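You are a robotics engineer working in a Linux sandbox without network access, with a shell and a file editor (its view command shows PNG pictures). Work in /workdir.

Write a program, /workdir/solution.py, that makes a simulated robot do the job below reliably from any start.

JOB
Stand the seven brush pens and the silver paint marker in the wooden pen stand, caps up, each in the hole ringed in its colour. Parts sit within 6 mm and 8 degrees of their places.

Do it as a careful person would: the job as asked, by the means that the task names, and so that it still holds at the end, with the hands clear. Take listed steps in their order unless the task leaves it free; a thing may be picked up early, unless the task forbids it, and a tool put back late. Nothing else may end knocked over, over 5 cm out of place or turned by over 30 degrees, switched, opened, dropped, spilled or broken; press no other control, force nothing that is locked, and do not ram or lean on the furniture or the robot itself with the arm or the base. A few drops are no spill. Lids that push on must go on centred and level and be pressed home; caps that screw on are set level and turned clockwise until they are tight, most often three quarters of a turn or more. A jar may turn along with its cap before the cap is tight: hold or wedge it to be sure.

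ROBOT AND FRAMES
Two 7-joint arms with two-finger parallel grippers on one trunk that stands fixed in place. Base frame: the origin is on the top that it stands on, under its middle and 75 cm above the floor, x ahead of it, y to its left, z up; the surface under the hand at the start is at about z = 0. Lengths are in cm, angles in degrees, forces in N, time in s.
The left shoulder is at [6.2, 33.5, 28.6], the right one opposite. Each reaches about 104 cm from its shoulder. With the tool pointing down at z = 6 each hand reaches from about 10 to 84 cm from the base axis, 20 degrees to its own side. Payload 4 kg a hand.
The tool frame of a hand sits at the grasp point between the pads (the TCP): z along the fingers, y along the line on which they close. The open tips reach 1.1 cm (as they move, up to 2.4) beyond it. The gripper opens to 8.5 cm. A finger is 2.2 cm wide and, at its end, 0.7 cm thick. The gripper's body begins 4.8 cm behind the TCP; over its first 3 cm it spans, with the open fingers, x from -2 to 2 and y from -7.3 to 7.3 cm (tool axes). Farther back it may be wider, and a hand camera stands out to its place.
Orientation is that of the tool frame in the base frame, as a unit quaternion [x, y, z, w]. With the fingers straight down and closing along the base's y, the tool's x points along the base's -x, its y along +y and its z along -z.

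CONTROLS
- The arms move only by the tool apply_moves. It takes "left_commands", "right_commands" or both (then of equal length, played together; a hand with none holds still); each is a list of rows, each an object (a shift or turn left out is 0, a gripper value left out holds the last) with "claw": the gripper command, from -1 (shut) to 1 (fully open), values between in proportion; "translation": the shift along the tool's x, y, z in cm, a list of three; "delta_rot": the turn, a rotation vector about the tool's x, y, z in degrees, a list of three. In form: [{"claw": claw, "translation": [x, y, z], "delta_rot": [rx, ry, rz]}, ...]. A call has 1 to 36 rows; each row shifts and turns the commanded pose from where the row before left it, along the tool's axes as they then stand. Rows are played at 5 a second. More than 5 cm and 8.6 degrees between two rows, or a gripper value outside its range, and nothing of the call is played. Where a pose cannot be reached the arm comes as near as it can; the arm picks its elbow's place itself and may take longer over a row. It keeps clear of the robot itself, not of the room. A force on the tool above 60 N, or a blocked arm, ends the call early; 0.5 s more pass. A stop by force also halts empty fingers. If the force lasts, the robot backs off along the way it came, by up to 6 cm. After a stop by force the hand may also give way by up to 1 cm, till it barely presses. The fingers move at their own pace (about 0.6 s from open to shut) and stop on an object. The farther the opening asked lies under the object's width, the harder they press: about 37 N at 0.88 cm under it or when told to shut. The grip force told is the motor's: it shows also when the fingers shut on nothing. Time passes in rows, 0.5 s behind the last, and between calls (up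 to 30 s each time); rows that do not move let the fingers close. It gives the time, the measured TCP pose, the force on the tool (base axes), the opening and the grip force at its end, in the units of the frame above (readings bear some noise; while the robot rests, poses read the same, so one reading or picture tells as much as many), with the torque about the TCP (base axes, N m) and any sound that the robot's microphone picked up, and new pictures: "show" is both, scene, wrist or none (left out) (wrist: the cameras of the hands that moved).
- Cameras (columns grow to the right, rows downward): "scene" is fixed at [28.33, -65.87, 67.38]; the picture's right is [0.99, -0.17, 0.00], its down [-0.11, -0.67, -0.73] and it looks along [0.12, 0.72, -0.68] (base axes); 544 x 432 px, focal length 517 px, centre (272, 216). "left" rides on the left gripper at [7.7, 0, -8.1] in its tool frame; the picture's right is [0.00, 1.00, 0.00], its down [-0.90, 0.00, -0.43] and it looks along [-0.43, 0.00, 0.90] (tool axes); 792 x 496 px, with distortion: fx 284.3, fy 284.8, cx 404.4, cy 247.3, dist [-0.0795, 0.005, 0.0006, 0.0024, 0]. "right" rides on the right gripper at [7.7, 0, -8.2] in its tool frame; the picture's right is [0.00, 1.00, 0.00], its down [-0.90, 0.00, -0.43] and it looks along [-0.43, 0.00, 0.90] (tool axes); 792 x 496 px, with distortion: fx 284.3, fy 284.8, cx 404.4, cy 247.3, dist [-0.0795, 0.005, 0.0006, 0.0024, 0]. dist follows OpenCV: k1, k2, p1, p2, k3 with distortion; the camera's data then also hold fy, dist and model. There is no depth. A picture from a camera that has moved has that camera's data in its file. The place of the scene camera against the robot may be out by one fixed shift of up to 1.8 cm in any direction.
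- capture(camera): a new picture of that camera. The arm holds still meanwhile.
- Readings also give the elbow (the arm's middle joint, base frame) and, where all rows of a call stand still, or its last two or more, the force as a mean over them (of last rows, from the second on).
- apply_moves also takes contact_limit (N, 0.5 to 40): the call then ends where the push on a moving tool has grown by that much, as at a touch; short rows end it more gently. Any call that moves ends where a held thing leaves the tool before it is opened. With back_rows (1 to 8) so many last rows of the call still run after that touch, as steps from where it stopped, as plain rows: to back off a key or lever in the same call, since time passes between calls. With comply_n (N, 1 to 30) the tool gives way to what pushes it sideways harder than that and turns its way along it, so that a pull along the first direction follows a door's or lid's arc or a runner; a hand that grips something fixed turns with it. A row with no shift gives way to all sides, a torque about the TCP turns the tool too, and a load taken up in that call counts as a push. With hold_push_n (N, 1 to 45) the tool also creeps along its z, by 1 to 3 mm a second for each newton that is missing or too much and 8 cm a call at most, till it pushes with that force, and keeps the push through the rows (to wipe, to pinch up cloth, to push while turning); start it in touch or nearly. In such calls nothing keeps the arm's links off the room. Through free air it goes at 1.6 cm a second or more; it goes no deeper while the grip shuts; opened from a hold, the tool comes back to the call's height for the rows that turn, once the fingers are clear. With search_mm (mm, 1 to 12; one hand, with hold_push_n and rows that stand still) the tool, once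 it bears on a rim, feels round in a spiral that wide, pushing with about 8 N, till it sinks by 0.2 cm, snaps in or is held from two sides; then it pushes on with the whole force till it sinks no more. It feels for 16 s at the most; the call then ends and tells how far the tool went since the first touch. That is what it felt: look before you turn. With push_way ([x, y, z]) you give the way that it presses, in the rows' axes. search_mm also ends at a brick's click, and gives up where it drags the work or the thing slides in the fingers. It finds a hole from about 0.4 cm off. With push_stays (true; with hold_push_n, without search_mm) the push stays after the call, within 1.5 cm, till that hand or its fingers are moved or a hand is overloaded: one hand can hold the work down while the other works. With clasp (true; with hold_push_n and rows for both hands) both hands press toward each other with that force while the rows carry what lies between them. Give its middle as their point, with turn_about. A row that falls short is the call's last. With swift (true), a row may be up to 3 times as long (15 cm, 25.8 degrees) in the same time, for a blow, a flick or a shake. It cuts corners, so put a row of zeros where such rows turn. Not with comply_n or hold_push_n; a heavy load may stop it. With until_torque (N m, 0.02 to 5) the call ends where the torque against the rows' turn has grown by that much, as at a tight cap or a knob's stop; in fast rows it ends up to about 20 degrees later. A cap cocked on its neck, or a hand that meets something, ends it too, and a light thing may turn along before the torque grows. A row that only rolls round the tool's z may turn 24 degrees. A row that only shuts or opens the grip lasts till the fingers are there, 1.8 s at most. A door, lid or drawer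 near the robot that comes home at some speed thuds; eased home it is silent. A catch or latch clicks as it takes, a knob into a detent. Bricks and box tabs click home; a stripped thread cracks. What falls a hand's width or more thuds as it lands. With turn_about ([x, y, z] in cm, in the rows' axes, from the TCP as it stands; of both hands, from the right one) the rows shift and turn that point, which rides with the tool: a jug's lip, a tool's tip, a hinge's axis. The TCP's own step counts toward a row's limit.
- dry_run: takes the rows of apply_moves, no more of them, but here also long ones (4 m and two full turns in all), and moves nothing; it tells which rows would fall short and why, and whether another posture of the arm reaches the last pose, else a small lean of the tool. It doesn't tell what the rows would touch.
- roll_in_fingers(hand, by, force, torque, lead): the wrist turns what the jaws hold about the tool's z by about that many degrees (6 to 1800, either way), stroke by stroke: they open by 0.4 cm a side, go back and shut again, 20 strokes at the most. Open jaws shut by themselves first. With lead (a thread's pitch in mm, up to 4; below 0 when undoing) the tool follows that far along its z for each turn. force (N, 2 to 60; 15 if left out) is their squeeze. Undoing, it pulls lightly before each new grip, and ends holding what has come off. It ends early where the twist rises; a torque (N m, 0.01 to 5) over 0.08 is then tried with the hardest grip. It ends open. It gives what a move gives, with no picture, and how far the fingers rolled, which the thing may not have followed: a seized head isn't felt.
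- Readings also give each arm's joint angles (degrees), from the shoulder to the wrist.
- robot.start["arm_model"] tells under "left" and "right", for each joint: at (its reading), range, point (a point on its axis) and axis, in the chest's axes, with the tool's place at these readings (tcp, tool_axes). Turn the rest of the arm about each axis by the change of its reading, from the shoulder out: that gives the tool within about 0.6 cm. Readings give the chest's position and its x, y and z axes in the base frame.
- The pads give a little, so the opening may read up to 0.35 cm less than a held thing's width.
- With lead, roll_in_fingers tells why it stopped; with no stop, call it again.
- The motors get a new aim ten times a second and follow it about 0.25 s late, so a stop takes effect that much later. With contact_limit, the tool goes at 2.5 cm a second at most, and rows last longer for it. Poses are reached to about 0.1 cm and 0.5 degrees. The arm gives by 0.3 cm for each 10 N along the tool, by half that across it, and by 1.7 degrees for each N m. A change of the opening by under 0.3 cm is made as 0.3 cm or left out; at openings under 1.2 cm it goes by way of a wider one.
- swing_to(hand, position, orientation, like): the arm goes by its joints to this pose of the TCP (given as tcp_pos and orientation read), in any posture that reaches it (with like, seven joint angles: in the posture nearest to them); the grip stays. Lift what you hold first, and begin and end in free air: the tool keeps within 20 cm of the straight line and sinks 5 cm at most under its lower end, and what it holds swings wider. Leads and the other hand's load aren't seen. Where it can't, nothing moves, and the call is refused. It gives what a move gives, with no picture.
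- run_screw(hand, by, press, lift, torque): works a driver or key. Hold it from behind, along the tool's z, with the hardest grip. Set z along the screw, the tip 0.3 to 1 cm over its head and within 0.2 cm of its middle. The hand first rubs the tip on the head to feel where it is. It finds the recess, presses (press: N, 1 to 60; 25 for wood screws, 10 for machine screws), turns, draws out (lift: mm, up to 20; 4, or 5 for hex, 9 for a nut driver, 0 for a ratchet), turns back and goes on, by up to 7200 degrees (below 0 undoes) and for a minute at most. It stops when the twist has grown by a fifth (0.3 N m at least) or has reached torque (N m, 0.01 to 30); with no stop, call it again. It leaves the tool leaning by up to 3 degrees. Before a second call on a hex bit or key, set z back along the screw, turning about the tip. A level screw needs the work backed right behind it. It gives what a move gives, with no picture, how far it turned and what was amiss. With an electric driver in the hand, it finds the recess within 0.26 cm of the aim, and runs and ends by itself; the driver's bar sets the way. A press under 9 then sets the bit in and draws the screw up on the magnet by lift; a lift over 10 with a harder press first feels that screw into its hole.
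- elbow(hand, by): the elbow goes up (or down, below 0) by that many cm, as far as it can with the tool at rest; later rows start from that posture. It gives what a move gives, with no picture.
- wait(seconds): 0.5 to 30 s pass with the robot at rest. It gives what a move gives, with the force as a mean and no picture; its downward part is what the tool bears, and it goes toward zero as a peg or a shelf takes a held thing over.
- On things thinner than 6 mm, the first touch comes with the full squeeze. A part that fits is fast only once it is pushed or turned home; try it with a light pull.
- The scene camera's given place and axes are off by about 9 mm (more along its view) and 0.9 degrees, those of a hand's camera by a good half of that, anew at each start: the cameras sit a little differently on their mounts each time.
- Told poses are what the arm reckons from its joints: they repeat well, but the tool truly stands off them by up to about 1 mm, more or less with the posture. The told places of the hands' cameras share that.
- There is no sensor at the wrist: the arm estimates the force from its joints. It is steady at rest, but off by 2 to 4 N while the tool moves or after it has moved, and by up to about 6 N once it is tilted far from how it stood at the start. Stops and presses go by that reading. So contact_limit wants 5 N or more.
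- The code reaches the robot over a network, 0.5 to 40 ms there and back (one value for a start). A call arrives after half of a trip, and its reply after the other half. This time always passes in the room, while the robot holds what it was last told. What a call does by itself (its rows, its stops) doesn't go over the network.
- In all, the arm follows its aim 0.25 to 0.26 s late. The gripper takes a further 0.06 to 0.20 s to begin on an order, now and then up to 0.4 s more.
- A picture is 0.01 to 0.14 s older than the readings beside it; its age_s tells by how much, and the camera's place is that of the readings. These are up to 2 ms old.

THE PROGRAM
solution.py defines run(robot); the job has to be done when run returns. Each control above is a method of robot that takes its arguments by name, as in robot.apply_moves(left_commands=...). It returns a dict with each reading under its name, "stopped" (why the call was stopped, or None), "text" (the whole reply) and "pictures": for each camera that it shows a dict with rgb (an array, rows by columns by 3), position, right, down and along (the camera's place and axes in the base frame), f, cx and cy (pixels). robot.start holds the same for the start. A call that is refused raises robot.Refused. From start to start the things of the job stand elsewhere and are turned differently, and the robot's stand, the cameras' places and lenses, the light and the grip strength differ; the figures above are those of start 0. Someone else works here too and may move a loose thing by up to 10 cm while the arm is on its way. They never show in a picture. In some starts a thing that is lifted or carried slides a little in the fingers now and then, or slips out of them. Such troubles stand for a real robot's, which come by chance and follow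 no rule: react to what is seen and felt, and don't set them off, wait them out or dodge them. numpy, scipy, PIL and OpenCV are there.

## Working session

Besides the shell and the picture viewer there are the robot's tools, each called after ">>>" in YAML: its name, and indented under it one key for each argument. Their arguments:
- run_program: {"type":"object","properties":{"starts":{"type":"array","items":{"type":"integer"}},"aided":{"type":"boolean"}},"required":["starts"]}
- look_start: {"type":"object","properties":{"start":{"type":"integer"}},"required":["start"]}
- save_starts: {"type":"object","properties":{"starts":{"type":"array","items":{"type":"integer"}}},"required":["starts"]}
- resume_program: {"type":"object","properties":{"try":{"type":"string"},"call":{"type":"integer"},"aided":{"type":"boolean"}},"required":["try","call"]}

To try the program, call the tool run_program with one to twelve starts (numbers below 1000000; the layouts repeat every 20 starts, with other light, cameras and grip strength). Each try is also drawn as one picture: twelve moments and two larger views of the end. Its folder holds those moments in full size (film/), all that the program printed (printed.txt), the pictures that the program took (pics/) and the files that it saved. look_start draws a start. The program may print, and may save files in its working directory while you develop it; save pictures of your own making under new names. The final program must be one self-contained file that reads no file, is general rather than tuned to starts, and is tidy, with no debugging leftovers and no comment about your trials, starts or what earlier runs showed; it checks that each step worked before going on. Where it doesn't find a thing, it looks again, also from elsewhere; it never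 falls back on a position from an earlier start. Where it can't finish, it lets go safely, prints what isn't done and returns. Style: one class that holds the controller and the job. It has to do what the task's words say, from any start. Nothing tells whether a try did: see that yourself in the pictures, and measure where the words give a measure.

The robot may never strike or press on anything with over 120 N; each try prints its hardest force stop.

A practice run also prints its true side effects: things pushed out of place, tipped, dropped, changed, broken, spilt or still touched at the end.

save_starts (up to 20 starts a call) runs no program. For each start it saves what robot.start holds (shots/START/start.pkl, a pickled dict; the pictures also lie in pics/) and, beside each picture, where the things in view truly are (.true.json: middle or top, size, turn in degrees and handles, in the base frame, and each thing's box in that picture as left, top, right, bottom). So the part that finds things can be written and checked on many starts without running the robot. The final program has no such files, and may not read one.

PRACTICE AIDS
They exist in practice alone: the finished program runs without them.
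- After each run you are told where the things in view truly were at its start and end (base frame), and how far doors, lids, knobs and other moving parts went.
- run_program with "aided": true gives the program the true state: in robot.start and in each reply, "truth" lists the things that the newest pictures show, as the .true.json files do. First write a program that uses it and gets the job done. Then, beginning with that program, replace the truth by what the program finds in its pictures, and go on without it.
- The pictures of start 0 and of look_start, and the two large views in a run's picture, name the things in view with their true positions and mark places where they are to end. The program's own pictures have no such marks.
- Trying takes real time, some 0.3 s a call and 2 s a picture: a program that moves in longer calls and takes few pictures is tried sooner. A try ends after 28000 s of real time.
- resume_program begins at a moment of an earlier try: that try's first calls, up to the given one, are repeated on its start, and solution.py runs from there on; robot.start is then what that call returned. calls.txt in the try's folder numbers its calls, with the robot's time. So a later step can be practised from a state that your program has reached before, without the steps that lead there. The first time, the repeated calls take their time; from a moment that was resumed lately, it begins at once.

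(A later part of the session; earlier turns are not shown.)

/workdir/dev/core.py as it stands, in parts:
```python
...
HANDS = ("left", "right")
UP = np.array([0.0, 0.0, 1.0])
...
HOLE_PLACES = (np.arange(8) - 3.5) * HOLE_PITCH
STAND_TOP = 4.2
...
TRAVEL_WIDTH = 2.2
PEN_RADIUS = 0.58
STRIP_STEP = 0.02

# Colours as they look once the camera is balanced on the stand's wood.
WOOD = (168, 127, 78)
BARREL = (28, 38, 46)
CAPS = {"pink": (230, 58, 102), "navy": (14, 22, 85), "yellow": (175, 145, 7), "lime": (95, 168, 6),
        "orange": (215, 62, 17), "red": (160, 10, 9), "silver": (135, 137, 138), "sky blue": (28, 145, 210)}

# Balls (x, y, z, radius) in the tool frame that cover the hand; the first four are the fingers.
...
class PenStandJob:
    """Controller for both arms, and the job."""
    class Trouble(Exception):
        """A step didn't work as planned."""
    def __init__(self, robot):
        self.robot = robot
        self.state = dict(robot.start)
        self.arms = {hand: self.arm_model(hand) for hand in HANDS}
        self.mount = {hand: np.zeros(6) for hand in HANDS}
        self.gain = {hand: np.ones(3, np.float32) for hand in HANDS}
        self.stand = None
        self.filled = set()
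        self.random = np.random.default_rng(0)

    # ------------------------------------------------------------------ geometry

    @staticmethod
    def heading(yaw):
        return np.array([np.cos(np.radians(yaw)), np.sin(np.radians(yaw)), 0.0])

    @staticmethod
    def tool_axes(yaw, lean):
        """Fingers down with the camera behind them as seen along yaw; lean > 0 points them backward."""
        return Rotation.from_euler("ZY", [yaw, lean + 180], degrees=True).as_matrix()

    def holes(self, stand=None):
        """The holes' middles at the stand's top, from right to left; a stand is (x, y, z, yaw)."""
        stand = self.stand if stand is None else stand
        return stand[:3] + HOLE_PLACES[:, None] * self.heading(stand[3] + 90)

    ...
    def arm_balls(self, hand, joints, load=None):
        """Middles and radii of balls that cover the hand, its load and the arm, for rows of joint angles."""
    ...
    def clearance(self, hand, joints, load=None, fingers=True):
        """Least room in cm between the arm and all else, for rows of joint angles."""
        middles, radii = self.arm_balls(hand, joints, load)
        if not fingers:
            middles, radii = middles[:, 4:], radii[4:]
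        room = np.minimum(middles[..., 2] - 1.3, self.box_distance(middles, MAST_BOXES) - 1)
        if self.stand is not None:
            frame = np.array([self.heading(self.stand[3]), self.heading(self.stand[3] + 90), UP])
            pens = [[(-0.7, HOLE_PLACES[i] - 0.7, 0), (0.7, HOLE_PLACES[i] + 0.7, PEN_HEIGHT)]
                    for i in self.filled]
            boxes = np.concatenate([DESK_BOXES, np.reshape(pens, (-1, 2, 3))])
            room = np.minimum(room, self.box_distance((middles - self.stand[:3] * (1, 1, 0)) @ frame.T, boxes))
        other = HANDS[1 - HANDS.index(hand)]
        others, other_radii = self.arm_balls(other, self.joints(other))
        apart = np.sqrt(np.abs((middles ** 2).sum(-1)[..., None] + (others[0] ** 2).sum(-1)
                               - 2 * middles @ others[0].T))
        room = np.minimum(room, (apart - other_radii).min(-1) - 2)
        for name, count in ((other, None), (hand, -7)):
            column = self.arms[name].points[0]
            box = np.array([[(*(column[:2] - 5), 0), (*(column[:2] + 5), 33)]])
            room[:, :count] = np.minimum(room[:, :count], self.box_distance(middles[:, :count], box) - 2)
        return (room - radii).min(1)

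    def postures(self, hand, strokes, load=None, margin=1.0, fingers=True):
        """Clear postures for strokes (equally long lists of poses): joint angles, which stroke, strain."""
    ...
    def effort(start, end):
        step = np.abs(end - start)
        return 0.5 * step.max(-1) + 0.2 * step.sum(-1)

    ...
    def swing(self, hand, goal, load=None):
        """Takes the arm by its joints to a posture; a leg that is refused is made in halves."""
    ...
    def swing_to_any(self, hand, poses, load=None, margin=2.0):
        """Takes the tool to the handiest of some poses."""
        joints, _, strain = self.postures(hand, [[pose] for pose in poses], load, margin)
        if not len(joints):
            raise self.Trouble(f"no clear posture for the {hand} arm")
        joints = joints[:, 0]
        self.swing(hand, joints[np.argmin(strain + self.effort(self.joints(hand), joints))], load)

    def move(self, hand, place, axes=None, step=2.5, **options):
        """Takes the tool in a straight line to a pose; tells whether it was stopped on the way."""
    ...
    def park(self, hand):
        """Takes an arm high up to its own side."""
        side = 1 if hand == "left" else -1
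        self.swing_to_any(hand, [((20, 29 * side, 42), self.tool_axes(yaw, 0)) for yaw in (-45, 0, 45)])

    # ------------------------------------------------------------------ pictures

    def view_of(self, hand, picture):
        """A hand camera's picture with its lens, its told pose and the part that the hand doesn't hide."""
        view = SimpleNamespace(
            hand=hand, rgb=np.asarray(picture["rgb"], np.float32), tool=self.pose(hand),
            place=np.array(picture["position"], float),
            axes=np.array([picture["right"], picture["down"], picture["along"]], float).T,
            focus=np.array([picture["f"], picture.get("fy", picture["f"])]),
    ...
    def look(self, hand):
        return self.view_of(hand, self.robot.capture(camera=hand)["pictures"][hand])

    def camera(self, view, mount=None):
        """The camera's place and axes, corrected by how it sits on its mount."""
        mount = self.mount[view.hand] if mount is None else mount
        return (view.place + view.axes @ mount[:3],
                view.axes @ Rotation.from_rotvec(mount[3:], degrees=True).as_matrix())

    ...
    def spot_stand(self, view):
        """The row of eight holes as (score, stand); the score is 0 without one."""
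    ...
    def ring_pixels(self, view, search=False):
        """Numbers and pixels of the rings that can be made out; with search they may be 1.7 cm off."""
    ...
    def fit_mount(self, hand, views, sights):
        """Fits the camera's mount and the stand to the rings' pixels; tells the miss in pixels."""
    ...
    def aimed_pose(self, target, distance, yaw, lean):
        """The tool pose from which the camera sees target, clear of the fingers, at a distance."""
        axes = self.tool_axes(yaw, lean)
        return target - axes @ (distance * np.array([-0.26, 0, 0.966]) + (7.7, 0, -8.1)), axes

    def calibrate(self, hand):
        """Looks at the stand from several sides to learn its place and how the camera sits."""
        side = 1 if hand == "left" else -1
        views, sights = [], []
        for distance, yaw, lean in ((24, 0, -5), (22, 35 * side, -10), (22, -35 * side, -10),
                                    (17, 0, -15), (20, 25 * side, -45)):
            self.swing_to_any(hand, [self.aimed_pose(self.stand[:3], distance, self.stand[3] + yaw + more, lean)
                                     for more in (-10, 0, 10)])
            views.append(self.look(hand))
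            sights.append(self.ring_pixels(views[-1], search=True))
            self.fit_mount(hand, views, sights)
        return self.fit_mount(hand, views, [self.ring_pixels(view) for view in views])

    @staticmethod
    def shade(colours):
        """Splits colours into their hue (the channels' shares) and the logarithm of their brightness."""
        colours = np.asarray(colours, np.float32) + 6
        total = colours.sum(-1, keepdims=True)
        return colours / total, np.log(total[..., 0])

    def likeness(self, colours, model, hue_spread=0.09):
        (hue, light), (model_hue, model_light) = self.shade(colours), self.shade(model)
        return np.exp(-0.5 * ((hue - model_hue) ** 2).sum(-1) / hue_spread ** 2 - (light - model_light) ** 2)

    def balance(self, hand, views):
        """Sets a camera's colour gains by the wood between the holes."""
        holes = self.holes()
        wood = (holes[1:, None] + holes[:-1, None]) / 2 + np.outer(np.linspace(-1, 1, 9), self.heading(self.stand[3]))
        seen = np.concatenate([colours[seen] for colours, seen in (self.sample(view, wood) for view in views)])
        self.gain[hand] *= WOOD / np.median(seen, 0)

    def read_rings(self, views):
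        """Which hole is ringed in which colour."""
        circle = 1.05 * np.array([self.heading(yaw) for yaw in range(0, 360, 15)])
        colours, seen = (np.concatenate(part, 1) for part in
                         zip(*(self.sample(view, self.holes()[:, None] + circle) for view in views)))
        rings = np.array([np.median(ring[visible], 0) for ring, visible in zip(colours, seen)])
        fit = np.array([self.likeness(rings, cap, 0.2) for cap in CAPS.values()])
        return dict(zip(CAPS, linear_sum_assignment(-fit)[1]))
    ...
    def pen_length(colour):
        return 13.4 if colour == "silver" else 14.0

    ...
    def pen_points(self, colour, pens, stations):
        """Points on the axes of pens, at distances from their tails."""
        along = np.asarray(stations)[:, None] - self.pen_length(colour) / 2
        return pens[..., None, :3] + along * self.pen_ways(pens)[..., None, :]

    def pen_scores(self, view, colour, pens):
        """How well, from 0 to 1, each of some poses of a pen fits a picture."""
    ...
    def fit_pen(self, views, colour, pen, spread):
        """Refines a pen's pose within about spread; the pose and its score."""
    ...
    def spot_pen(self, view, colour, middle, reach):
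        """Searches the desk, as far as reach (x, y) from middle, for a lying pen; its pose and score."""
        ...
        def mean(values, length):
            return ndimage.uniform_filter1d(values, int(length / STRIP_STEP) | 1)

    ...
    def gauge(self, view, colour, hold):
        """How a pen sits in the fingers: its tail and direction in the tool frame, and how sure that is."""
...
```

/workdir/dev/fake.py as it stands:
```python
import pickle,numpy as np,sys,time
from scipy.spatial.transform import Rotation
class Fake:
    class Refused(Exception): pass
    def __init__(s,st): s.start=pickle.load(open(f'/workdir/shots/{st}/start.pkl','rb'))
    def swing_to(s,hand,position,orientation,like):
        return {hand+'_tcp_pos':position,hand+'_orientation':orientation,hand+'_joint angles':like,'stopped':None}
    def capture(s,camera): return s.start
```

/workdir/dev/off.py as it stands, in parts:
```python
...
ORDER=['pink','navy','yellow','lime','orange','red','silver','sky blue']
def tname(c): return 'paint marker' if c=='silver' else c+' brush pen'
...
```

```bash
cd /workdir/dev; python - <<'E'
s=open('core.py').read()
s=s.replace('''STRIP_STEP = 0.02
''','''STRIP_STEP = 0.02
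PICK_WIDTH = 1.8
LIFT = 6.0
HOVER = 2.3
TRIES = 8
# Where to try the tail next, ahead and to the left of the hole's reckoned middle, when it meets the rim.
PECKS = ((0, 0), (0, 0), (0.3, 0), (-0.3, 0), (0, 0.3), (0, -0.3), (0.6, 0), (-0.6, 0))
''')
s=s.replace('''        self.stand = None
        self.filled = set()
''','''        self.rest = {hand: self.joints(hand) for hand in HANDS}
        self.active = None
        self.stand = None
        self.hole_of = {}
        self.standing = set()
        self.pens = {}
        self.doubtful = set()
        self.free_spots = []
        self.load = None
''')
s=s.replace('''                    for i in self.filled]''','''                    for i in map(self.hole_of.get, self.standing)]''')
s=s.replace("self.arm_balls(other, self.joints(other))","self.arm_balls(other, self.rest[other])")
s=s.replace('''for yaw in (-45, 0, 45)])

    # ------------------------------------------------------------------ pictures''','''for yaw in (-45, 0, 45)])
        self.rest[hand] = self.joints(hand)

    def use(self, hand):
        """Makes way for an arm: only one is out at a time."""
        if self.active not in (None, hand):
            self.park(self.active)
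        self.active = hand

    # ------------------------------------------------------------------ pictures''')
old=s[s.index("    def calibrate(self, hand):"):s.index("    @staticmethod\n    def shade")]
new='''    def calibrate(self, hand):
        """Looks at the stand from several sides to learn its place, its colours and how the camera sits."""
        self.use(hand)
        side = 1 if hand == "left" else -1
        views, sights = [], []
        for distance, yaw, lean in ((24, 0, -5), (22, 35, -10), (22, -35, -10), (17, 0, -15), (20, 25, -45),
                                    (26, 15, 0), (20, -15, -25), (18, 20, -5)):
            self.swing_to_any(hand, [
                self.aimed_pose(self.stand[:3], distance, self.stand[3] + side * yaw + more, lean)
                for more in (-10, 0, 10)])
            views.append(self.look(hand))
            sights.append(self.ring_pixels(views[-1], search=True))
            self.fit_mount(hand, views, sights)
            if len(views) >= 5:
                sights = [self.ring_pixels(view) for view in views]
                if sum(len(numbers) for numbers, _ in sights) >= 20 and self.fit_mount(hand, views, sights) < 0.5:
                    self.balance(hand, views[:4])
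                    self.hole_of = self.read_rings(views[:4])
                    return
        raise self.Trouble(f"the {hand} camera can't make out the stand's rings")

    def find_stand(self):
        """Finds the stand in the first pictures or, failing that, from above."""
        sights = [self.spot_stand(self.view_of(hand, self.robot.start["pictures"][hand])) for hand in HANDS]
        score, self.stand = max(sights, key=lambda sight: sight[0])
        if score < 0.2:
            self.stand = None
        for hand in HANDS:
            self.grip(hand, TRAVEL_WIDTH)
            self.park(hand)
        for x, y in product((45, 35, 55), (0, 20, -20)):
            if self.stand is None:
                score, stand = self.spot_stand(self.look_down(np.array([x, y, 0]), 38))
                self.stand = stand if score >= 0.2 else None
        if self.stand is None:
            raise self.Trouble("the stand isn't to be seen")

'''
s=s.replace(old,new)
s=s.replace('''    def camera(self, view, mount=None):''','''    def look_at(self, target, distance, leans):
        """A picture of target from above, by the hand in use if it can, else by the other."""
        hands = sorted(HANDS, key=lambda hand: np.linalg.norm(self.arms[hand].points[0, :2] - target[:2])
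                       - 15 * (hand == self.active))
        for yaws, hand in product(((-15, 0, 15), (-90, -65, -40, 40, 65, 90)), hands):
            poses = [self.aimed_pose(target, distance, yaw, lean) for yaw in yaws for lean in leans]
            if len(self.postures(hand, [[pose] for pose in poses], margin=2.0)[0]):
                self.use(hand)
                self.swing_to_any(hand, poses)
                return self.look(hand)
        return None

    def camera(self, view, mount=None):''')
s=s.replace('''                score, stand = self.spot_stand(self.look_down(np.array([x, y, 0]), 38))
''','''                view = self.look_at(np.array([x, y, 0]), 38, (0,))
                score, stand = self.spot_stand(view) if view else (0, None)
''')
s+='''
    def survey(self, target, colours):
        """Looks down at target for lying pens; (pose, score) by colour."""
        view = self.look_at(target, 33, (10,))
        return {colour: self.spot_pen(view, colour, target[:2], (26, 36)) if view else (None, 0)
                for colour in colours}

    def desk_point(self, ahead, left):
        """A point on the desk, as seen from the stand's middle."""
        return self.stand[:3] * (1, 1, 0) + ahead * self.heading(self.stand[3]) + left * self.heading(self.stand[3] + 90)

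    def find_pens(self):
        """Notes where the pens lie before the stand."""
        surveys = [self.survey(self.desk_point(-15, left), CAPS) for left in (-16, 16)]
        for colour in CAPS:
            pen, score = max((survey[colour] for survey in surveys), key=lambda sight: sight[1])
            if score > 0.5:
                self.pens[colour] = pen
            else:
                self.doubtful.add(colour)

    def measure_pen(self, colour, guess):
        """Measures a pen near guess from two sides, as it may be propped up on something; None if it is gone."""
        views = [self.look_at(guess[:3] + side * self.heading(guess[3] + 90), 29, (10,)) for side in (-5, 5)]
        if not all(views):
            return None
        sights = [self.spot_pen(view, colour, guess[:2], (20, 20)) for view in views]
        view, (pen, score) = max(zip(views, sights), key=lambda sight: sight[1][1])
        if score < 0.3:
            return None
        ends = self.pen_points(colour, pen, (0, self.pen_length(colour)))
        rays = self.camera(view)[0] - ends
        rises = np.array(list(product(np.arange(0, 7, 0.3), repeat=2)))
        ends = ends + rises[..., None] * rays / rays[:, 2:]
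        x, y, z = (ends[:, 1] - ends[:, 0]).T
        pens = np.column_stack([ends.mean(1), np.degrees([np.arctan2(y, x), np.arctan2(z, np.hypot(x, y))]).T])
        best = pens[np.argmax(sum(self.pen_scores(view, colour, pens) for view in views))]
        flat, flat_score = self.fit_pen(views, colour, pen, (0.3, 0.3, 0, 2, 0))
        propped, propped_score = self.fit_pen(views, colour, best, (0.3, 0.3, 0.3, 2, 2))
        if max(flat_score, propped_score) < 0.45:
            return None
        return propped if propped_score > flat_score + 0.05 and propped[2] > PEN_RADIUS + 0.3 else flat

    def find_again(self, colour):
        """Looks for a pen where it was last, then all over the desk."""
        guess = self.pens.pop(colour, None)
        pen = None if guess is None else self.measure_pen(colour, guess)
        for ahead, left in product((-14, 3, -26), (0, -24, 24, -44, 44)):
            if pen is None:
                guess, score = self.survey(self.desk_point(ahead, left), [colour])[colour]
                pen = self.measure_pen(colour, guess) if score > 0.35 else None
        if pen is None:
            raise self.Trouble(f"the {colour} pen isn't to be seen")
        self.pens[colour] = pen
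        self.doubtful.discard(colour)

    def stands(self, view, colour):
        """Whether a picture shows a pen standing, cap up, at the bottom of its hole."""
        seated = np.array([*self.holes()[self.hole_of[colour], :2], 0.6 + self.pen_length(colour) / 2,
                           self.stand[3] + 90, 90])
        pen, score = self.fit_pen([view], colour, seated, (0, 0.25, 0.5, 0, 2.5))
        return score > 0.33 and np.linalg.norm(pen[:3] - seated[:3]) < 1.5 and abs(pen[4] - 90) < 10

    def inspect(self, colours):
        """Looks at the stand, from more sides if need be, and notes which of these pens stand in it."""
        missing = set(colours)
        left = np.mean([HOLE_PLACES[self.hole_of[colour]] for colour in colours])
        for shift, lean in ((0, -30), (4, -20), (-4, -40)):
            view = missing and self.look_at(self.desk_point(0, left + shift) + 8 * UP, 27, (lean,))
            if view:
                missing = {colour for colour in missing if not self.stands(view, colour)}
        self.doubtful |= self.standing & missing
        self.standing = (self.standing | set(colours)) - missing

    # ------------------------------------------------------------------ planning

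    @staticmethod
    def hold_for(lean, grasp):
        """Tail and direction, in the tool frame, of a lying pen that is taken grasp cm from its tail."""
        cos, sin = np.cos(np.radians(lean)), np.sin(np.radians(lean))
        way = np.array([-cos, 0, -sin])
        return (2.38 * cos + 1.1 * abs(sin) + 0.12 - PEN_RADIUS) * np.array([-sin, 0, cos]) - grasp * way, way

    def pose_for(self, hold, tail, yaw, pitch):
        """The tool pose that gives a held pen's tail this place and the pen this direction."""
        axes = self.tool_axes(yaw, np.degrees(np.arctan2(-hold[1][2], -hold[1][0])) - pitch)
        return tail - axes @ hold[0], axes

    def lying_stroke(self, colour, pen, hold):
        """The tool's poses above and at a lying pen."""
        tail = self.pen_points(colour, pen, [0])[0]
        return [self.pose_for(hold, tail + rise * UP, pen[3], pen[4]) for rise in (LIFT, 0)]

    def entry_strokes(self, colour, hold):
        """For some headings, the tool's poses before, above and at the bottom of a pen's hole."""
        hole = self.holes()[self.hole_of[colour]]
        return [[self.pose_for(hold, hole + rise * UP - back * self.heading(yaw), yaw, 90)
                 for back, rise in ((4, HOVER + 1), (0, HOVER), (0, 0.5 - STAND_TOP))]
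                for yaw in self.stand[3] + ENTRY_YAWS]

    def gap(self, colour, pen, stations):
        """How near the other lying pens' axes come to some points on a pen's axis."""
        others = [self.pen_points(other, pose, np.arange(0, 14, 0.25))
                  for other, pose in self.pens.items() if other != colour]
        points = self.pen_points(colour, pen, stations)
        return min((np.linalg.norm(other[:, None] - points, axis=-1).min() for other in others), default=9)

    def crowding(self, colour, pen, grasp):
        """A cost for neighbours that are in the fingers' way."""
        return 150 * max(0, 2.6 - self.gap(colour, pen, grasp + np.linspace(-2.3, 0.7, 7)))

    def plan(self, colour, pen, leans, grasps, targets):
        """The best way to take a pen that lets the hand go on by one of the strokes targets(hold), or None."""
        plans = []
        for hand, lean, grasp in product(HANDS, leans, grasps):
            hold = self.hold_for(lean, grasp)
            picks, _, strain = self.postures(hand, [self.lying_stroke(colour, pen, hold)], None, 0.5, False)
            if len(picks):
                ends, _, end_strain = self.postures(hand, targets(hold), None, 0.3, False)
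                if len(ends):
                    cost = strain + (end_strain + self.effort(picks[:, None, 0], ends[:, 0])).min(1)
                    cost += 0.5 * self.effort(self.joints(hand), picks[:, 0]) + 15 * (hand != self.active)
                    cost += 4 * abs(lean - leans[0]) + 20 * abs(grasp - grasps[0]) + self.crowding(colour, pen, grasp)
                    plans.append(SimpleNamespace(cost=cost.min(), hand=hand, hold=hold,
                                                 posture=picks[cost.argmin(), 0]))
        return min(plans, key=lambda plan: plan.cost, default=None)

    def plan_standing(self, colour, pen):
        return self.plan(colour, pen, (25, 20, 30, 15), (8.2, 7.4, 6.6), lambda hold: self.entry_strokes(colour, hold))

    def urgency(self, colour):
        """Pens near the stand go first, before standing ones bar the way; of two close ones, the freer."""
        pen = self.pens[colour]
        nearness = np.linalg.norm(self.holes()[:, :2] - self.pen_points(colour, pen, [13])[0, :2], axis=1).min()
        return nearness + 0.1 * self.crowding(colour, pen, 8.2)

    # ------------------------------------------------------------------ handling

    def holding(self, hand):
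        return 0.8 < self.state[f"{hand}_width"] < 1.5

    def pick(self, colour, plan):
        """Takes a lying pen; neighbours under the fingers are first nudged aside."""
        hand = plan.hand
        self.use(hand)
        self.swing(hand, plan.posture)
        self.doubtful.add(colour)
        for _ in range(4):
            expected = self.pens[colour]
            pen, score = self.fit_pen([self.look(hand)], colour, expected, (0.4, 0.4, 0, 2.5, 0))
            shifts = np.diff(self.pen_points(colour, np.array([pen, expected]), (2, 12)), axis=0)
            if score < 0.5 or np.linalg.norm(shifts, axis=-1).max() > 0.8:
                raise self.Trouble(f"the {colour} pen isn't where it was")
            self.pens[colour] = pen
            above, (place, axes) = self.lying_stroke(colour, pen, plan.hold)
            self.grip(hand, PICK_WIDTH)
            if not self.move(hand, place + 1.8 * UP, axes, step=0.5, contact_limit=10):
                self.move(hand, place, axes, step=0.25, contact_limit=7)
            short = self.pose(hand)[0][2] - place[2]
            if short < 0.25:
                self.grip(hand, 0)
                if self.holding(hand):
                    self.load = SimpleNamespace(colour=colour, hold=plan.hold, spot=pen)
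                    self.move(hand, *above)
                    return self.check_held(hand)
                self.grip(hand, TRAVEL_WIDTH)
            elif short < 1.6:
                self.grip(hand, 3.8)
            self.move(hand, *above)
        raise self.Trouble(f"the fingers don't get hold of the {colour} pen")

    def check_held(self, hand):
        if not self.holding(hand):
            raise self.Trouble(f"the {self.load.colour} pen slipped out of the fingers")

    def carry(self, hand, strokes, costs=0):
        """Takes the held pen to the beginning of the handiest of some strokes; tells which."""
        joints, which, strain = self.postures(hand, strokes, None, 0.3, False)
        if not len(joints):
            raise self.Trouble(f"the {hand} arm can't bring the {self.load.colour} pen there")
        best = np.argmin(strain + self.effort(self.joints(hand), joints[:, 0]) + np.resize(costs, len(strokes))[which])
        tail, way = self.load.hold
        self.swing(hand, joints[best, 0], np.array([(*(tail + along * way), 0.9) for along in np.arange(0.6, 14, 1.6)]))
        self.check_held(hand)
        return which[best]

    def insert(self, hand):
        """Lowers the held pen to the bottom of its hole and lets go of it there."""
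        load = self.load
        hole = self.holes()[self.hole_of[load.colour]]
        yaw = self.stand[3] + ENTRY_YAWS[self.carry(hand, self.entry_strokes(load.colour, load.hold),
                                                    0.3 * np.abs(ENTRY_YAWS))]

        def go(tail, **options):
            stopped = self.move(hand, *self.pose_for(load.hold, tail, yaw, 90), **options)
            self.check_held(hand)
            return stopped

        def depth():
            place, axes = self.pose(hand)
            return STAND_TOP - (place + axes @ load.hold[0])[2]

        go(hole + HOVER * UP, step=1.0)
        for ahead, left in PECKS:
            hold, sureness = self.gauge(self.look(hand), load.colour, load.hold)
            if sureness > 0.55:
                load.hold = hold
            aim = hole + ahead * self.heading(yaw) + left * self.heading(yaw + 90)
            go(aim + 0.7 * UP, step=0.4, contact_limit=10)
            go(aim - STAND_TOP * UP, step=0.2, contact_limit=7)
            if 0.6 < depth() < 3.0:
                self.state.update(self.robot.apply_moves(
                    **{f"{hand}_commands": [{}] * 5}, hold_push_n=6, search_mm=3,
                    push_way=(self.pose(hand)[1].T @ -UP).tolist()))
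                self.check_held(hand)
            if depth() > 1.3:
                self.let_go(hand, 3.5 * (UP - self.heading(yaw)))
                self.standing.add(load.colour)
                return
            self.move(hand, self.pose(hand)[0] + (HOVER + depth()) * UP, step=1.0)
            self.check_held(hand)
        raise self.Trouble(f"the {load.colour} pen doesn't go into its hole")

    def let_go(self, hand, retreat):
        self.grip(hand, TRAVEL_WIDTH)
        self.load = None
        self.move(hand, self.pose(hand)[0] + retreat, step=1.5)

    def lay_down(self, hand, spots):
        """Lays the held pen on the desk, at the handiest of some spots."""
        load = self.load
        strokes = [self.lying_stroke(load.colour, spot, load.hold) for spot in spots]
        which = self.carry(hand, strokes)
        self.move(hand, *strokes[which][1], step=0.3, contact_limit=7)
        self.pens[load.colour] = spots[which]
        self.let_go(hand, LIFT * UP)

    def spots_for(self, colour):
        """Places that other pens were taken from, and that are still free."""
        return [spot for spot in self.free_spots if self.gap(colour, spot, np.arange(0, 14.5, 0.5)) > 2.8]

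    def bring_round(self, colour):
        """Moves a pen that can't be taken the right way where it lies to a place where it can."""
        spots = [spot for spot in self.spots_for(colour) if self.plan_standing(colour, spot)]
        plan = spots and self.plan(colour, self.pens[colour], (0, -15, 15, -30, 30), (7, 5.5, 8.4, 4),
                                   lambda hold: [self.lying_stroke(colour, spot, hold) for spot in spots])
        if not plan:
            raise self.Trouble(f"the {colour} pen is out of reach")
        self.pick(colour, plan)
        self.lay_down(plan.hand, spots)
        self.doubtful.discard(colour)

    def recover(self):
        """After trouble: lays down what is held and gets the hand ready."""
        hand, load = self.active, self.load
        if load and self.holding(hand):
            try:
                self.lay_down(hand, self.spots_for(load.colour) + [load.spot * (1, 1, 0, 1, 0) + (0, 0, PEN_RADIUS, 0, 0)])
                return
            except self.Trouble:
                if self.holding(hand):
                    self.move(hand, self.pose(hand)[0] * (1, 1, 0), step=0.5, contact_limit=7)
                    self.let_go(hand, LIFT * UP)
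        self.load = None
        self.grip(hand, TRAVEL_WIDTH)
        if load:
            self.pens.pop(load.colour, None)
            self.standing.add(load.colour)
            self.inspect([load.colour])

    # ------------------------------------------------------------------ the job

    def stand_pen(self, colour):
        if colour in self.doubtful:
            self.find_again(colour)
        plan = self.plan_standing(colour, self.pens[colour])
        if not plan:
            self.bring_round(colour)
            plan = self.plan_standing(colour, self.pens[colour])
        self.pick(colour, plan)
        self.insert(plan.hand)
        spot = self.pens.pop(colour)
        if spot[2] == PEN_RADIUS:
            self.free_spots.append(spot)
        self.inspect([colour])
        if colour not in self.standing:
            raise self.Trouble(f"the {colour} pen doesn't stand in its hole")

    def stand_pens(self):
        """Stands the pens one by one, coming back to those that gave trouble, and checks them all at the end."""
        failures = dict.fromkeys(CAPS, 0)
        while True:
            if len(self.standing) == len(CAPS):
                self.inspect(CAPS)
            open_ones = [colour for colour in CAPS if colour not in self.standing and failures[colour] < TRIES]
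            if not open_ones:
                return
            colour = min(open_ones, key=lambda colour: 6 * failures[colour] ** 2
                         + (self.urgency(colour) if colour in self.pens else 0))
            try:
                self.stand_pen(colour)
            except (self.Trouble, self.robot.Refused) as trouble:
                print(f"Trouble: {trouble}.")
                failures[colour] += 1
                self.recover()

    def run(self):
        try:
            self.find_stand()
            for hand in HANDS:
                self.calibrate(hand)
            self.find_pens()
            self.stand_pens()
        except (self.Trouble, self.robot.Refused) as trouble:
            print(f"Giving up: {trouble}.")
        try:
            if self.active:
                self.park(self.active)
        except (self.Trouble, self.robot.Refused) as trouble:
            print(f"Not parked: {trouble}.")
        missing = [colour for colour in CAPS if colour not in self.standing]
        print(f"Not done, not in the stand: {', '.join(missing)}." if missing else "All eight pens stand in their holes.")


def run(robot):
    PenStandJob(robot).run()
'''
s=s.replace("TRIES = 8\n","TRIES = 8\nENTRY_YAWS = np.arange(-30, 31, 15)\n")
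open('core.py','w').write(s)
E
cat > plan20.py <<'E'
from off import *
from core import *
import json,time
def truth(st):
    T={}
    for f in glob.glob(f'/workdir/shots/{st}/pics/*.true.json'):
        d=json.load(open(f)); d=d if isinstance(d,list) else d.get('things',d)
        for t in d: T[t['name']]=t
    return T
class J(PenStandJob):
    def grip(s,h,w): return w
for st in map(int,sys.argv[1:]):
    j=J(fake.Fake(st)); j.find_stand(); j.hole_of={c:i for i,c in enumerate(ORDER)}; T=truth(st)
    for c in ORDER:
        t=T[tname(c)]; y=t['yaw']+90; j.pens[c]=np.array([*(np.array(t['centre'])+0.45*j.heading(y))[:2],PEN_RADIUS,y,0])
    out=[]; t0=time.time()
    while j.pens:
        c=min(j.pens,key=j.urgency); p=j.plan_standing(c,j.pens[c])
        if p:
            j.use(p.hand); j.swing(p.hand,p.posture); j.state[p.hand+'_width']=1.1
            j.load=SimpleNamespace(colour=c,hold=p.hold); k=j.carry(p.hand,j.entry_strokes(c,p.hold),0.3*np.abs(ENTRY_YAWS))
            g=-p.hold[0]@p.hold[1]
            out.append(f"{c[:3]}:{p.hand[0]} {np.degrees(np.arctan2(-p.hold[1][2],-p.hold[1][0])):.0f} {g:.1f} y{ENTRY_YAWS[k]} c{p.cost:.0f} g{j.gap(c,j.pens[c],g+np.linspace(-2.3,.7,7)):.1f}")
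        else: out.append(c[:3]+':NONE')
        j.pens.pop(c); j.standing.add(c)
    print(st,j.stand[:2].round(),round(time.time()-t0),' | '.join(out),flush=True)
E
export OMP_NUM_THREADS=1 OPENBLAS_NUM_THREADS=1; (python plan20.py 0 1 2 3 4 5 6 7 8 9 > /tmp/p1.txt 2>&1 & python plan20.py 10 11 12 13 14 15 16 17 18 19 > /tmp/p2.txt 2>&1; wait); cat /tmp/p1.txt /tmp/p2.txt
```

```text
0 [45. -4.] 12 pin:l 25 8.2 y0 c194 g9.6 | sil:r 25 8.2 y-15 c175 g2.6 | sky:r 25 8.2 y0 c167 g11.4 | nav:l 25 8.2 y0 c190 g3.0 | lim:l 25 8.2 y15 c270 g2.7 | ora:l 25 8.2 y15 c228 g8.8 | yel:l 25 8.2 y15 c159 g21.3 | red:r 25 8.2 y-30 c169 g9.0
1 [50.  1.] 11 sky:r 20 8.2 y0 c229 g8.9 | nav:l 25 8.2 y30 c174 g8.9 | sil:r 25 8.2 y-15 c169 g2.6 | pin:l 25 8.2 y0 c178 g5.3 | lim:r 25 8.2 y-30 c207 g2.6 | ora:r 25 8.2 y0 c183 g7.8 | yel:l 25 8.2 y30 c158 g21.3 | red:r 25 8.2 y-30 c160 g9.0
2 [49.  1.] 12 sky:r 25 8.2 y0 c178 g7.2 | nav:l 25 8.2 y15 c186 g10.4 | sil:r 25 8.2 y0 c182 g2.6 | lim:r 25 8.2 y-15 c198 g2.6 | ora:r 25 8.2 y0 c180 g10.3 | red:r 25 8.2 y-15 c172 g20.9 | pin:l 25 8.2 y0 c180 g7.6 | yel:l 25 8.2 y30 c163 g9.0
3 [44.  5.] 11 sil:r 25 8.2 y0 c193 g2.6 | sky:r 25 8.2 y15 c186 g9.2 | pin:l 25 8.2 y15 c168 g5.2 | lim:r 25 8.2 y-15 c232 g2.6 | ora:r 25 8.2 y-15 c227 g7.8 | yel:l 25 8.2 y30 c166 g12.6 | nav:r 25 8.2 y-30 c213 g36.1 | red:r 25 8.2 y0 c181 g9.0
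4 [45. -9.] 12 sil:r 25 8.2 y-30 c167 g4.6 | yel:r 25 8.2 y-30 c323 g8.3 | sky:r 25 8.2 y-15 c172 g5.3 | lim:r 25 8.2 y-30 c336 g2.6 | ora:l 25 8.2 y15 c291 g9.5 | red:r 25 8.2 y-30 c180 g23.5 | nav:l 25 8.2 y0 c253 g2.2 | pin:l 25 8.2 y-15 c174 g9.0
5 [50.  6.] 11 sky:r 25 8.2 y15 c197 g5.8 | pin:l 25 7.4 y30 c168 g9.4 | sil:r 25 8.2 y0 c180 g2.6 | nav:l 25 8.2 y30 c142 g3.0 | lim:r 25 8.2 y-30 c203 g2.6 | ora:r 20 8.2 y0 c187 g7.8 | yel:l 25 8.2 y30 c149 g21.3 | red:r 25 8.2 y0 c177 g9.0
6 [ 45. -10.] 15 nav:l 25 8.2 y-15 c193 g5.1 | lim:l 25 7.4 y0 c295 g2.7 | ora:l 25 8.2 y15 c240 g7.8 | yel:l 25 8.2 y0 c173 g6.5 | red:r 25 8.2 y-30 c175 g3.3 | sky:r 25 8.2 y-15 c217 g2.3 | sil:r 25 8.2 y-30 c170 g31.0 | pin:l 25 8.2 y-15 c196 g9.0
7 [49.  1.] 12 pin:l 25 8.2 y0 c186 g9.4 | sil:r 25 8.2 y-15 c169 g4.5 | sky:r 25 8.2 y0 c165 g5.2 | nav:l 25 8.2 y15 c166 g3.0 | lim:r 25 8.2 y-30 c207 g2.6 | ora:r 25 8.2 y0 c183 g7.8 | yel:l 25 8.2 y30 c158 g21.4 | red:r 25 8.2 y-30 c164 g9.0
8 [50.  1.] 12 sil:r 25 8.2 y-15 c164 g2.6 | nav:l 25 8.2 y15 c170 g3.0 | pin:l 25 8.2 y0 c184 g12.9 | sky:r 25 8.2 y-30 c151 g10.7 | yel:l 25 8.2 y30 c158 g7.5 | red:r 25 8.2 y-30 c152 g8.7 | lim:r 20 8.2 y-15 c267 g2.2 | ora:r 25 8.2 y0 c182 g9.0
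9 [45. -5.] 12 sil:r 25 8.2 y-15 c168 g2.8 | sky:r 25 8.2 y-15 c161 g12.9 | nav:l 25 8.2 y0 c188 g3.0 | lim:l 25 8.2 y15 c278 g2.6 | ora:l 25 8.2 y15 c232 g7.8 | yel:l 25 8.2 y0 c179 g9.6 | pin:l 25 8.2 y-15 c175 g31.6 | red:r 25 8.2 y-30 c169 g9.0
10 [50.  1.] 13 nav:l 25 8.2 y30 c141 g3.0 | ora:r 25 8.2 y-30 c221 g2.5 | lim:r 20 8.2 y-15 c198 g6.5 | pin:l 25 7.4 y30 c157 g12.5 | yel:l 25 8.2 y30 c136 g21.3 | red:r 25 8.2 y-30 c146 g3.3 | sil:r 25 8.2 y-15 c230 g2.1 | sky:r 25 8.2 y0 c163 g9.0
11 [50. 11.] 12 ora:l 25 8.2 y30 c199 g2.8 | sky:r 25 8.2 y15 c242 g8.9 | sil:r 25 8.2 y15 c196 g2.6 | nav:l 25 8.2 y30 c153 g3.0 | lim:r 25 8.2 y-30 c190 g6.5 | yel:l 25 8.2 y30 c161 g9.1 | red:r 25 8.2 y-30 c150 g30.0 | pin:l 25 8.2 y30 c146 g9.0
12 [45. -5.] 13 nav:l 25 8.2 y0 c189 g3.0 | sky:r 25 8.2 y-15 c167 g6.8 | lim:r 25 7.4 y-30 c302 g2.7 | ora:l 25 8.2 y15 c285 g7.8 | yel:l 25 8.2 y0 c171 g9.2 | pin:l 25 8.2 y0 c174 g32.4 | sil:r 25 8.2 y-15 c218 g2.3 | red:r 25 8.2 y-30 c167 g9.0
13 [45.  6.] 11 sky:NONE | sil:r 25 8.2 y0 c188 g2.6 | lim:r 20 8.2 y-15 c203 g2.6 | ora:r 20 8.2 y-15 c203 g7.8 | yel:r 25 8.2 y-30 c198 g3.1 | red:r 25 8.2 y0 c167 g25.3 | nav:r 25 8.2 y-30 c280 g2.1 | pin:r 25 8.2 y-30 c208 g9.0
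14 [45.  6.] 12 sil:r 25 8.2 y0 c193 g2.6 | lim:r 20 8.2 y-15 c196 g2.8 | ora:l 25 8.2 y30 c212 g10.0 | sky:r 25 8.2 y15 c187 g9.3 | yel:l 25 8.2 y30 c184 g9.9 | red:r 25 8.2 y0 c188 g23.5 | nav:l 25 8.2 y15 c250 g2.1 | pin:l 25 8.2 y15 c158 g9.0
15 [45.  6.] 11 sil:r 25 8.2 y0 c189 g4.8 | sky:r 25 8.2 y15 c178 g5.3 | nav:l 25 8.2 y15 c193 g13.0 | lim:r 25 8.2 y-15 c233 g2.6 | ora:r 20 8.2 y-15 c201 g7.8 | yel:l 25 8.2 y30 c170 g3.6 | red:r 25 8.2 y0 c175 g25.4 | pin:l 25 8.2 y15 c170 g9.0
16 [45. -4.] 12 pin:l 25 8.2 y0 c194 g5.0 | sil:r 25 8.2 y-15 c175 g2.6 | nav:l 25 8.2 y0 c189 g3.0 | sky:r 25 8.2 y-15 c169 g8.6 | lim:r 25 7.4 y-30 c304 g2.7 | ora:l 25 8.2 y15 c285 g7.8 | yel:l 25 8.2 y0 c172 g21.3 | red:r 25 8.2 y-30 c173 g9.0
17 [44.  0.] 11 sky:r 25 7.4 y0 c210 g9.1 | pin:l 25 8.2 y0 c193 g4.9 | sil:r 30 8.2 y-15 c200 g2.5 | nav:l 30 8.2 y15 c190 g10.6 | lim:r 20 8.2 y-30 c259 g2.6 | ora:r 25 8.2 y-15 c277 g7.8 | yel:l 25 8.2 y15 c166 g21.4 | red:r 25 8.2 y-15 c170 g9.0
18 [50.  1.] 13 nav:l 25 8.2 y30 c145 g7.5 | sil:r 25 8.2 y-30 c147 g2.6 | yel:l 25 8.2 y30 c143 g5.3 | sky:r 25 8.2 y-30 c143 g11.3 | pin:l 25 8.2 y30 c143 g11.5 | red:r 25 8.2 y-30 c144 g7.4 | lim:r 30 8.2 y-15 c214 g2.4 | ora:r 30 8.2 y0 c161 g9.0
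19 [49.  1.] 12 sil:r 25 8.2 y-15 c169 g4.7 | sky:r 25 8.2 y0 c163 g5.5 | lim:r 25 8.2 y-15 c200 g2.6 | ora:r 25 8.2 y0 c179 g9.4 | yel:r 25 8.2 y-30 c234 g8.3 | red:r 25 8.2 y-15 c161 g24.2 | nav:l 25 8.2 y15 c234 g2.2 | pin:l 25 8.2 y0 c168 g9.0
```

```bash
cd /workdir/dev; cat > t4.py <<'E'


import pickle
def tname(c): return 'paint marker' if c=='silver' else c+' brush pen'
def cname(c): return 'paint marker cap' if c=='silver' else c+' pen cap'
class Dev(PenStandJob):
    n=0; now={}; KEEP=True
    def log(self,*a): print('%6.1f'%self.state['time'],*a)
    def look(self,hand):
        import sys
        tag=sys._getframe(1).f_code.co_name
        if tag=='look_at':
            f=sys._getframe(2)
            while f.f_code.co_name.startswith('<'): f=f.f_back
            tag=f.f_code.co_name
        rep=self.robot.capture(camera=hand)
        v=self.view_of(hand,rep['pictures'][hand])
        tr={t['name']:t for t in rep.get('truth',[])}; self.now=tr
        d=dict(vars(v)); d['rgb']=d['rgb'].astype(np.uint8); d.pop('free'); d['joints']=self.joints(hand); d['width']=self.state[hand+'_width']
        d.update(truth=tr,tag=tag,mount=self.mount[hand],stand=self.stand,info=dict(c=getattr(self,'c',None),hold=self.load and self.load.hold,pens=dict(self.pens),standing=set(self.standing),gain=self.gain[hand].copy()))
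        pickle.dump(d,open(f'view_{self.n:03d}.pkl','wb')); self.n+=1
        return v
    def tr(self,c):
        t=self.now.get(tname(c)); return t and (t['centre'],t['yaw']+90,t['tilt'])
    def move(self,hand,place,axes=None,**kw):
        r=PenStandJob.move(self,hand,place,axes,**kw)
        if r: self.log('    stop short by',self.pose(hand)[0]-place,'F',self.state[hand+'_contact_force'],'w',self.state[hand+'_width'],self.state['stopped'][:60])
        return r
    def stand_pen(self,c):
        self.c=c; self.log('PEN',c); return PenStandJob.stand_pen(self,c)
    def pick(self,c,p):
        self.log('  pick',p.hand,'lean %.0f grasp %.1f cost %.0f'%(np.degrees(np.arctan2(-p.hold[1][2],-p.hold[1][0])),-p.hold[0]@p.hold[1],p.cost),self.pens[c]); return PenStandJob.pick(self,c,p)
    def fit_pen(self,views,c,pen,spread):
        import sys
        r=PenStandJob.fit_pen(self,views,c,pen,spread); tag=sys._getframe(1).f_code.co_name
        if tag in('pick','stands','measure_pen'):
            t=self.tr(c); ctr=self.pen_points(c,r[0],[6.3 if c=='silver' else 6.5])[0]
            self.log('   ',tag,'v',self.n-1,c,'score %.2f'%r[1],'moved',r[0]-pen,'err',t and ctr-t[0],'truth',t)
        return r
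    def gauge(self,view,c,hold):
        r=PenStandJob.gauge(self,view,c,hold); P,R=view.tool; t=self.tr(c)
        self.log('    gauge v',self.n-1,'q %.2f'%r[1],'tail shift',R@(r[0][0]-hold[0]),'tilt %.1f'%np.degrees(np.arcsin(np.cross(hold[1],r[0][1])[1])),'err',t and P+R@(r[0][0]+(6.3 if c=='silver' else 6.5)*r[0][1])-t[0],t and t[2])
        return r
    def let_go(self,hand,retreat):
        P,R=self.pose(hand); self.log('    let go, tail at',P+R@self.load.hold[0]); return PenStandJob.let_go(self,hand,retreat)
    def find_pens(self):
        self.log('stand',self.stand,self.mount,self.gain); PenStandJob.find_pens(self); self.log('doubtful',self.doubtful)
    def find_again(self,c):
        self.log('  find again',c); return PenStandJob.find_again(self,c)
    def bring_round(self,c):
        self.log('  bring round',c); return PenStandJob.bring_round(self,c)
def run(robot):
    np.set_printoptions(suppress=True,linewidth=250,precision=2)
    import sys,io
    out=open('log.txt','w',buffering=1); keep=sys.stdout; sys.stdout=out
    try: Dev(robot).run()
    finally:
        sys.stdout=keep; out.close(); L=open('log.txt').read().splitlines()
        print('\n'.join([l for l in L if l.startswith(('Trouble','Giving','Not','All'))]+[L[-2][:6]]))
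E
cat core.py t4.py > ../solution.py; cd ..; python -c "import ast;ast.parse(open('solution.py').read())"
```

```text
(no output)
```

>>> run_program:
  starts: [8,13]
  aided: true

```text
start 8: the program ran to its end; ended at 1099 s after 410 calls; force stops 0; side effects: none; picture: runs/012_start8/film.png
truly, at the start (base frame, cm): sky blue brush pen middle [34.7, 21.9, 0.6], turned -130.0 degrees; paint marker middle [34.6, 13.2, 0.6], turned -112.0 degrees; red brush pen middle [29.4, 9.9, 0.6], turned -92.0 degrees; orange brush pen middle [41.8, -0.1, 0.6], turned 168.0 degrees; lime brush pen middle [39.9, 2.7, 0.6], turned 175.0 degrees; yellow brush pen middle [31.9, -12.2, 0.6], turned -73.0 degrees; navy brush pen middle [33.8, -15.1, 0.6], turned -66.0 degrees; pink brush pen middle [38.8, -23.6, 0.6], turned -76.0 degrees; pen pot middle [55.0, 27.0, 4.9], turned -90.0 degrees; orange pen cap middle [40.9, -5.2, 0.7], turned 168.0 degrees; navy pen cap middle [38.5, -12.9, 0.7], turned -66.0 degrees; yellow pen cap middle [36.8, -10.7, 0.7], turned -73.0 degrees; lime pen cap middle [39.6, -2.4, 0.6], turned 175.0 degrees; dial middle [49.0, 40.0, 4.8], turned to 0.0 degrees (shut 0.0, open 355.0); pink pen cap middle [43.9, -22.4, 0.7], turned -76.0 degrees; sky blue pen cap middle [38.7, 18.6, 0.6], turned -130.0 degrees
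truly, at the end (base frame, cm): sky blue brush pen middle [50.0, 15.0, 7.1], turned -120.0 degrees; paint marker middle [50.0, 11.0, 6.9], turned -120.0 degrees; red brush pen middle [50.2, 6.8, 7.1], turned -112.0 degrees; orange brush pen middle [50.2, 3.1, 7.1], turned -89.0 degrees; lime brush pen middle [50.1, -1.3, 7.1], turned -120.0 degrees; yellow brush pen middle [49.9, -5.2, 7.1], turned -58.0 degrees; navy brush pen middle [49.7, -9.0, 7.1], turned -61.0 degrees; pink brush pen middle [50.0, -12.9, 7.1], turned -60.0 degrees; blank sheet middle [25.0, -37.5, 0.0], its own corners [[19.2, -28.6, 0.0], [17.7, -45.3, 0.0], [30.8, -46.4, 0.0], [32.3, -29.7, 0.0]], 100% lying open; pencil sketch middle [25.5, 40.0, 0.0], its own corners [[18.3, 47.9, 0.0], [19.5, 31.2, 0.0], [32.7, 32.1, 0.0], [31.5, 48.8, 0.0]], 100% lying open; sky blue pen cap middle [50.0, 15.1, 12.3], turned -120.0 degrees; pink pen cap middle [50.0, -13.0, 12.3], turned -60.0 degrees
truly, parts that move: dial turns from 0 (shut) to 355 (open) degrees: 0 at the start, 0 to 0 on the way, 0 at the end
Trouble: the orange pen doesn't stand in its hole.
Trouble: the orange pen isn't to be seen.
Trouble: the orange pen isn't to be seen.
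Trouble: the orange pen isn't to be seen.
Trouble: the orange pen isn't to be seen.
Trouble: the orange pen isn't to be seen.
Trouble: the orange pen isn't to be seen.
Trouble: the orange pen isn't to be seen.
Not done, not in the stand: orange.
Troubl

start 13: the program ran to its end; ended at 521 s after 235 calls; force stops 0; side effects: none; picture: runs/012_start13/film.png
truly, at the start (base frame, cm): sky blue brush pen middle [37.0, 28.1, 0.6], turned -89.0 degrees; paint marker middle [29.6, 18.2, 0.6], turned -112.0 degrees; red brush pen middle [22.8, 16.5, 0.6], turned -100.0 degrees; orange brush pen middle [37.1, 4.5, 0.6], turned 164.0 degrees; lime brush pen middle [34.9, 7.7, 0.6], turned 175.0 degrees; yellow brush pen middle [26.9, -7.2, 0.6], turned -73.0 degrees; navy brush pen middle [28.8, -10.1, 0.6], turned -65.0 degrees; pink brush pen middle [25.4, -13.3, 0.6], turned -75.0 degrees; dial middle [44.0, 45.0, 4.8], turned to 0.0 degrees (shut 0.0, open 355.0); desk lamp plug middle [66.3, 47.0, 13.0], turned -90.0 degrees; kitchen timer middle [44.0, 45.0, 1.7], turned -80.0 degrees; dish of blue paint middle [55.0, -8.0, 1.5], turned -90.0 degrees; pen pot middle [50.0, 32.0, 4.9], turned -90.0 degrees; orange pen cap middle [35.8, -0.4, 0.7], turned 164.0 degrees; desk lamp middle [40.1, 64.0, 22.8], turned -68.0 degrees; navy pen cap middle [33.5, -7.9, 0.7], turned -65.0 degrees
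truly, at the end (base frame, cm): sky blue brush pen middle [45.2, 20.2, 7.1], turned -74.0 degrees; paint marker middle [45.0, 16.0, 6.9], turned -90.0 degrees; red brush pen middle [45.1, 12.0, 7.1], turned -89.0 degrees; orange brush pen middle [44.8, 8.0, 7.1], turned -106.0 degrees; lime brush pen middle [44.8, 4.0, 7.1], turned -104.0 degrees; yellow brush pen middle [45.0, -0.1, 7.1], turned -59.0 degrees; navy brush pen middle [45.0, -4.0, 7.1], turned -72.0 degrees; pink brush pen middle [44.9, -7.8, 7.1], turned -74.0 degrees; sky blue pen cap middle [45.4, 20.5, 12.3], turned -74.0 degrees; paint marker cap middle [45.0, 16.0, 12.6], turned -90.0 degrees; red pen cap middle [45.1, 11.9, 12.3], turned -89.0 degrees; blank sheet middle [20.0, -32.5, 0.0], its own corners [[14.2, -23.6, 0.0], [12.7, -40.3, 0.0], [25.8, -41.4, 0.0], [27.3, -24.7, 0.0]], 100% lying open; orange pen cap middle [44.6, 8.0, 12.3], turned -106.0 degrees; pink pen cap middle [44.8, -7.6, 12.3], turned -74.0 degrees; pencil sketch middle [20.5, 45.0, 0.0], its own corners [[13.3, 52.9, 0.0], [14.5, 36.2, 0.0], [27.7, 37.1, 0.0], [26.5, 53.8, 0.0]], 100% lying open
truly, parts that move: dial turns from 0 (shut) to 355 (open) degrees: 0 at the start, 0 to 0 on the way, 0 at the end
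Trouble: the sky blue pen is out of reach.
All eight pens stand in their holes.
 516.8
```

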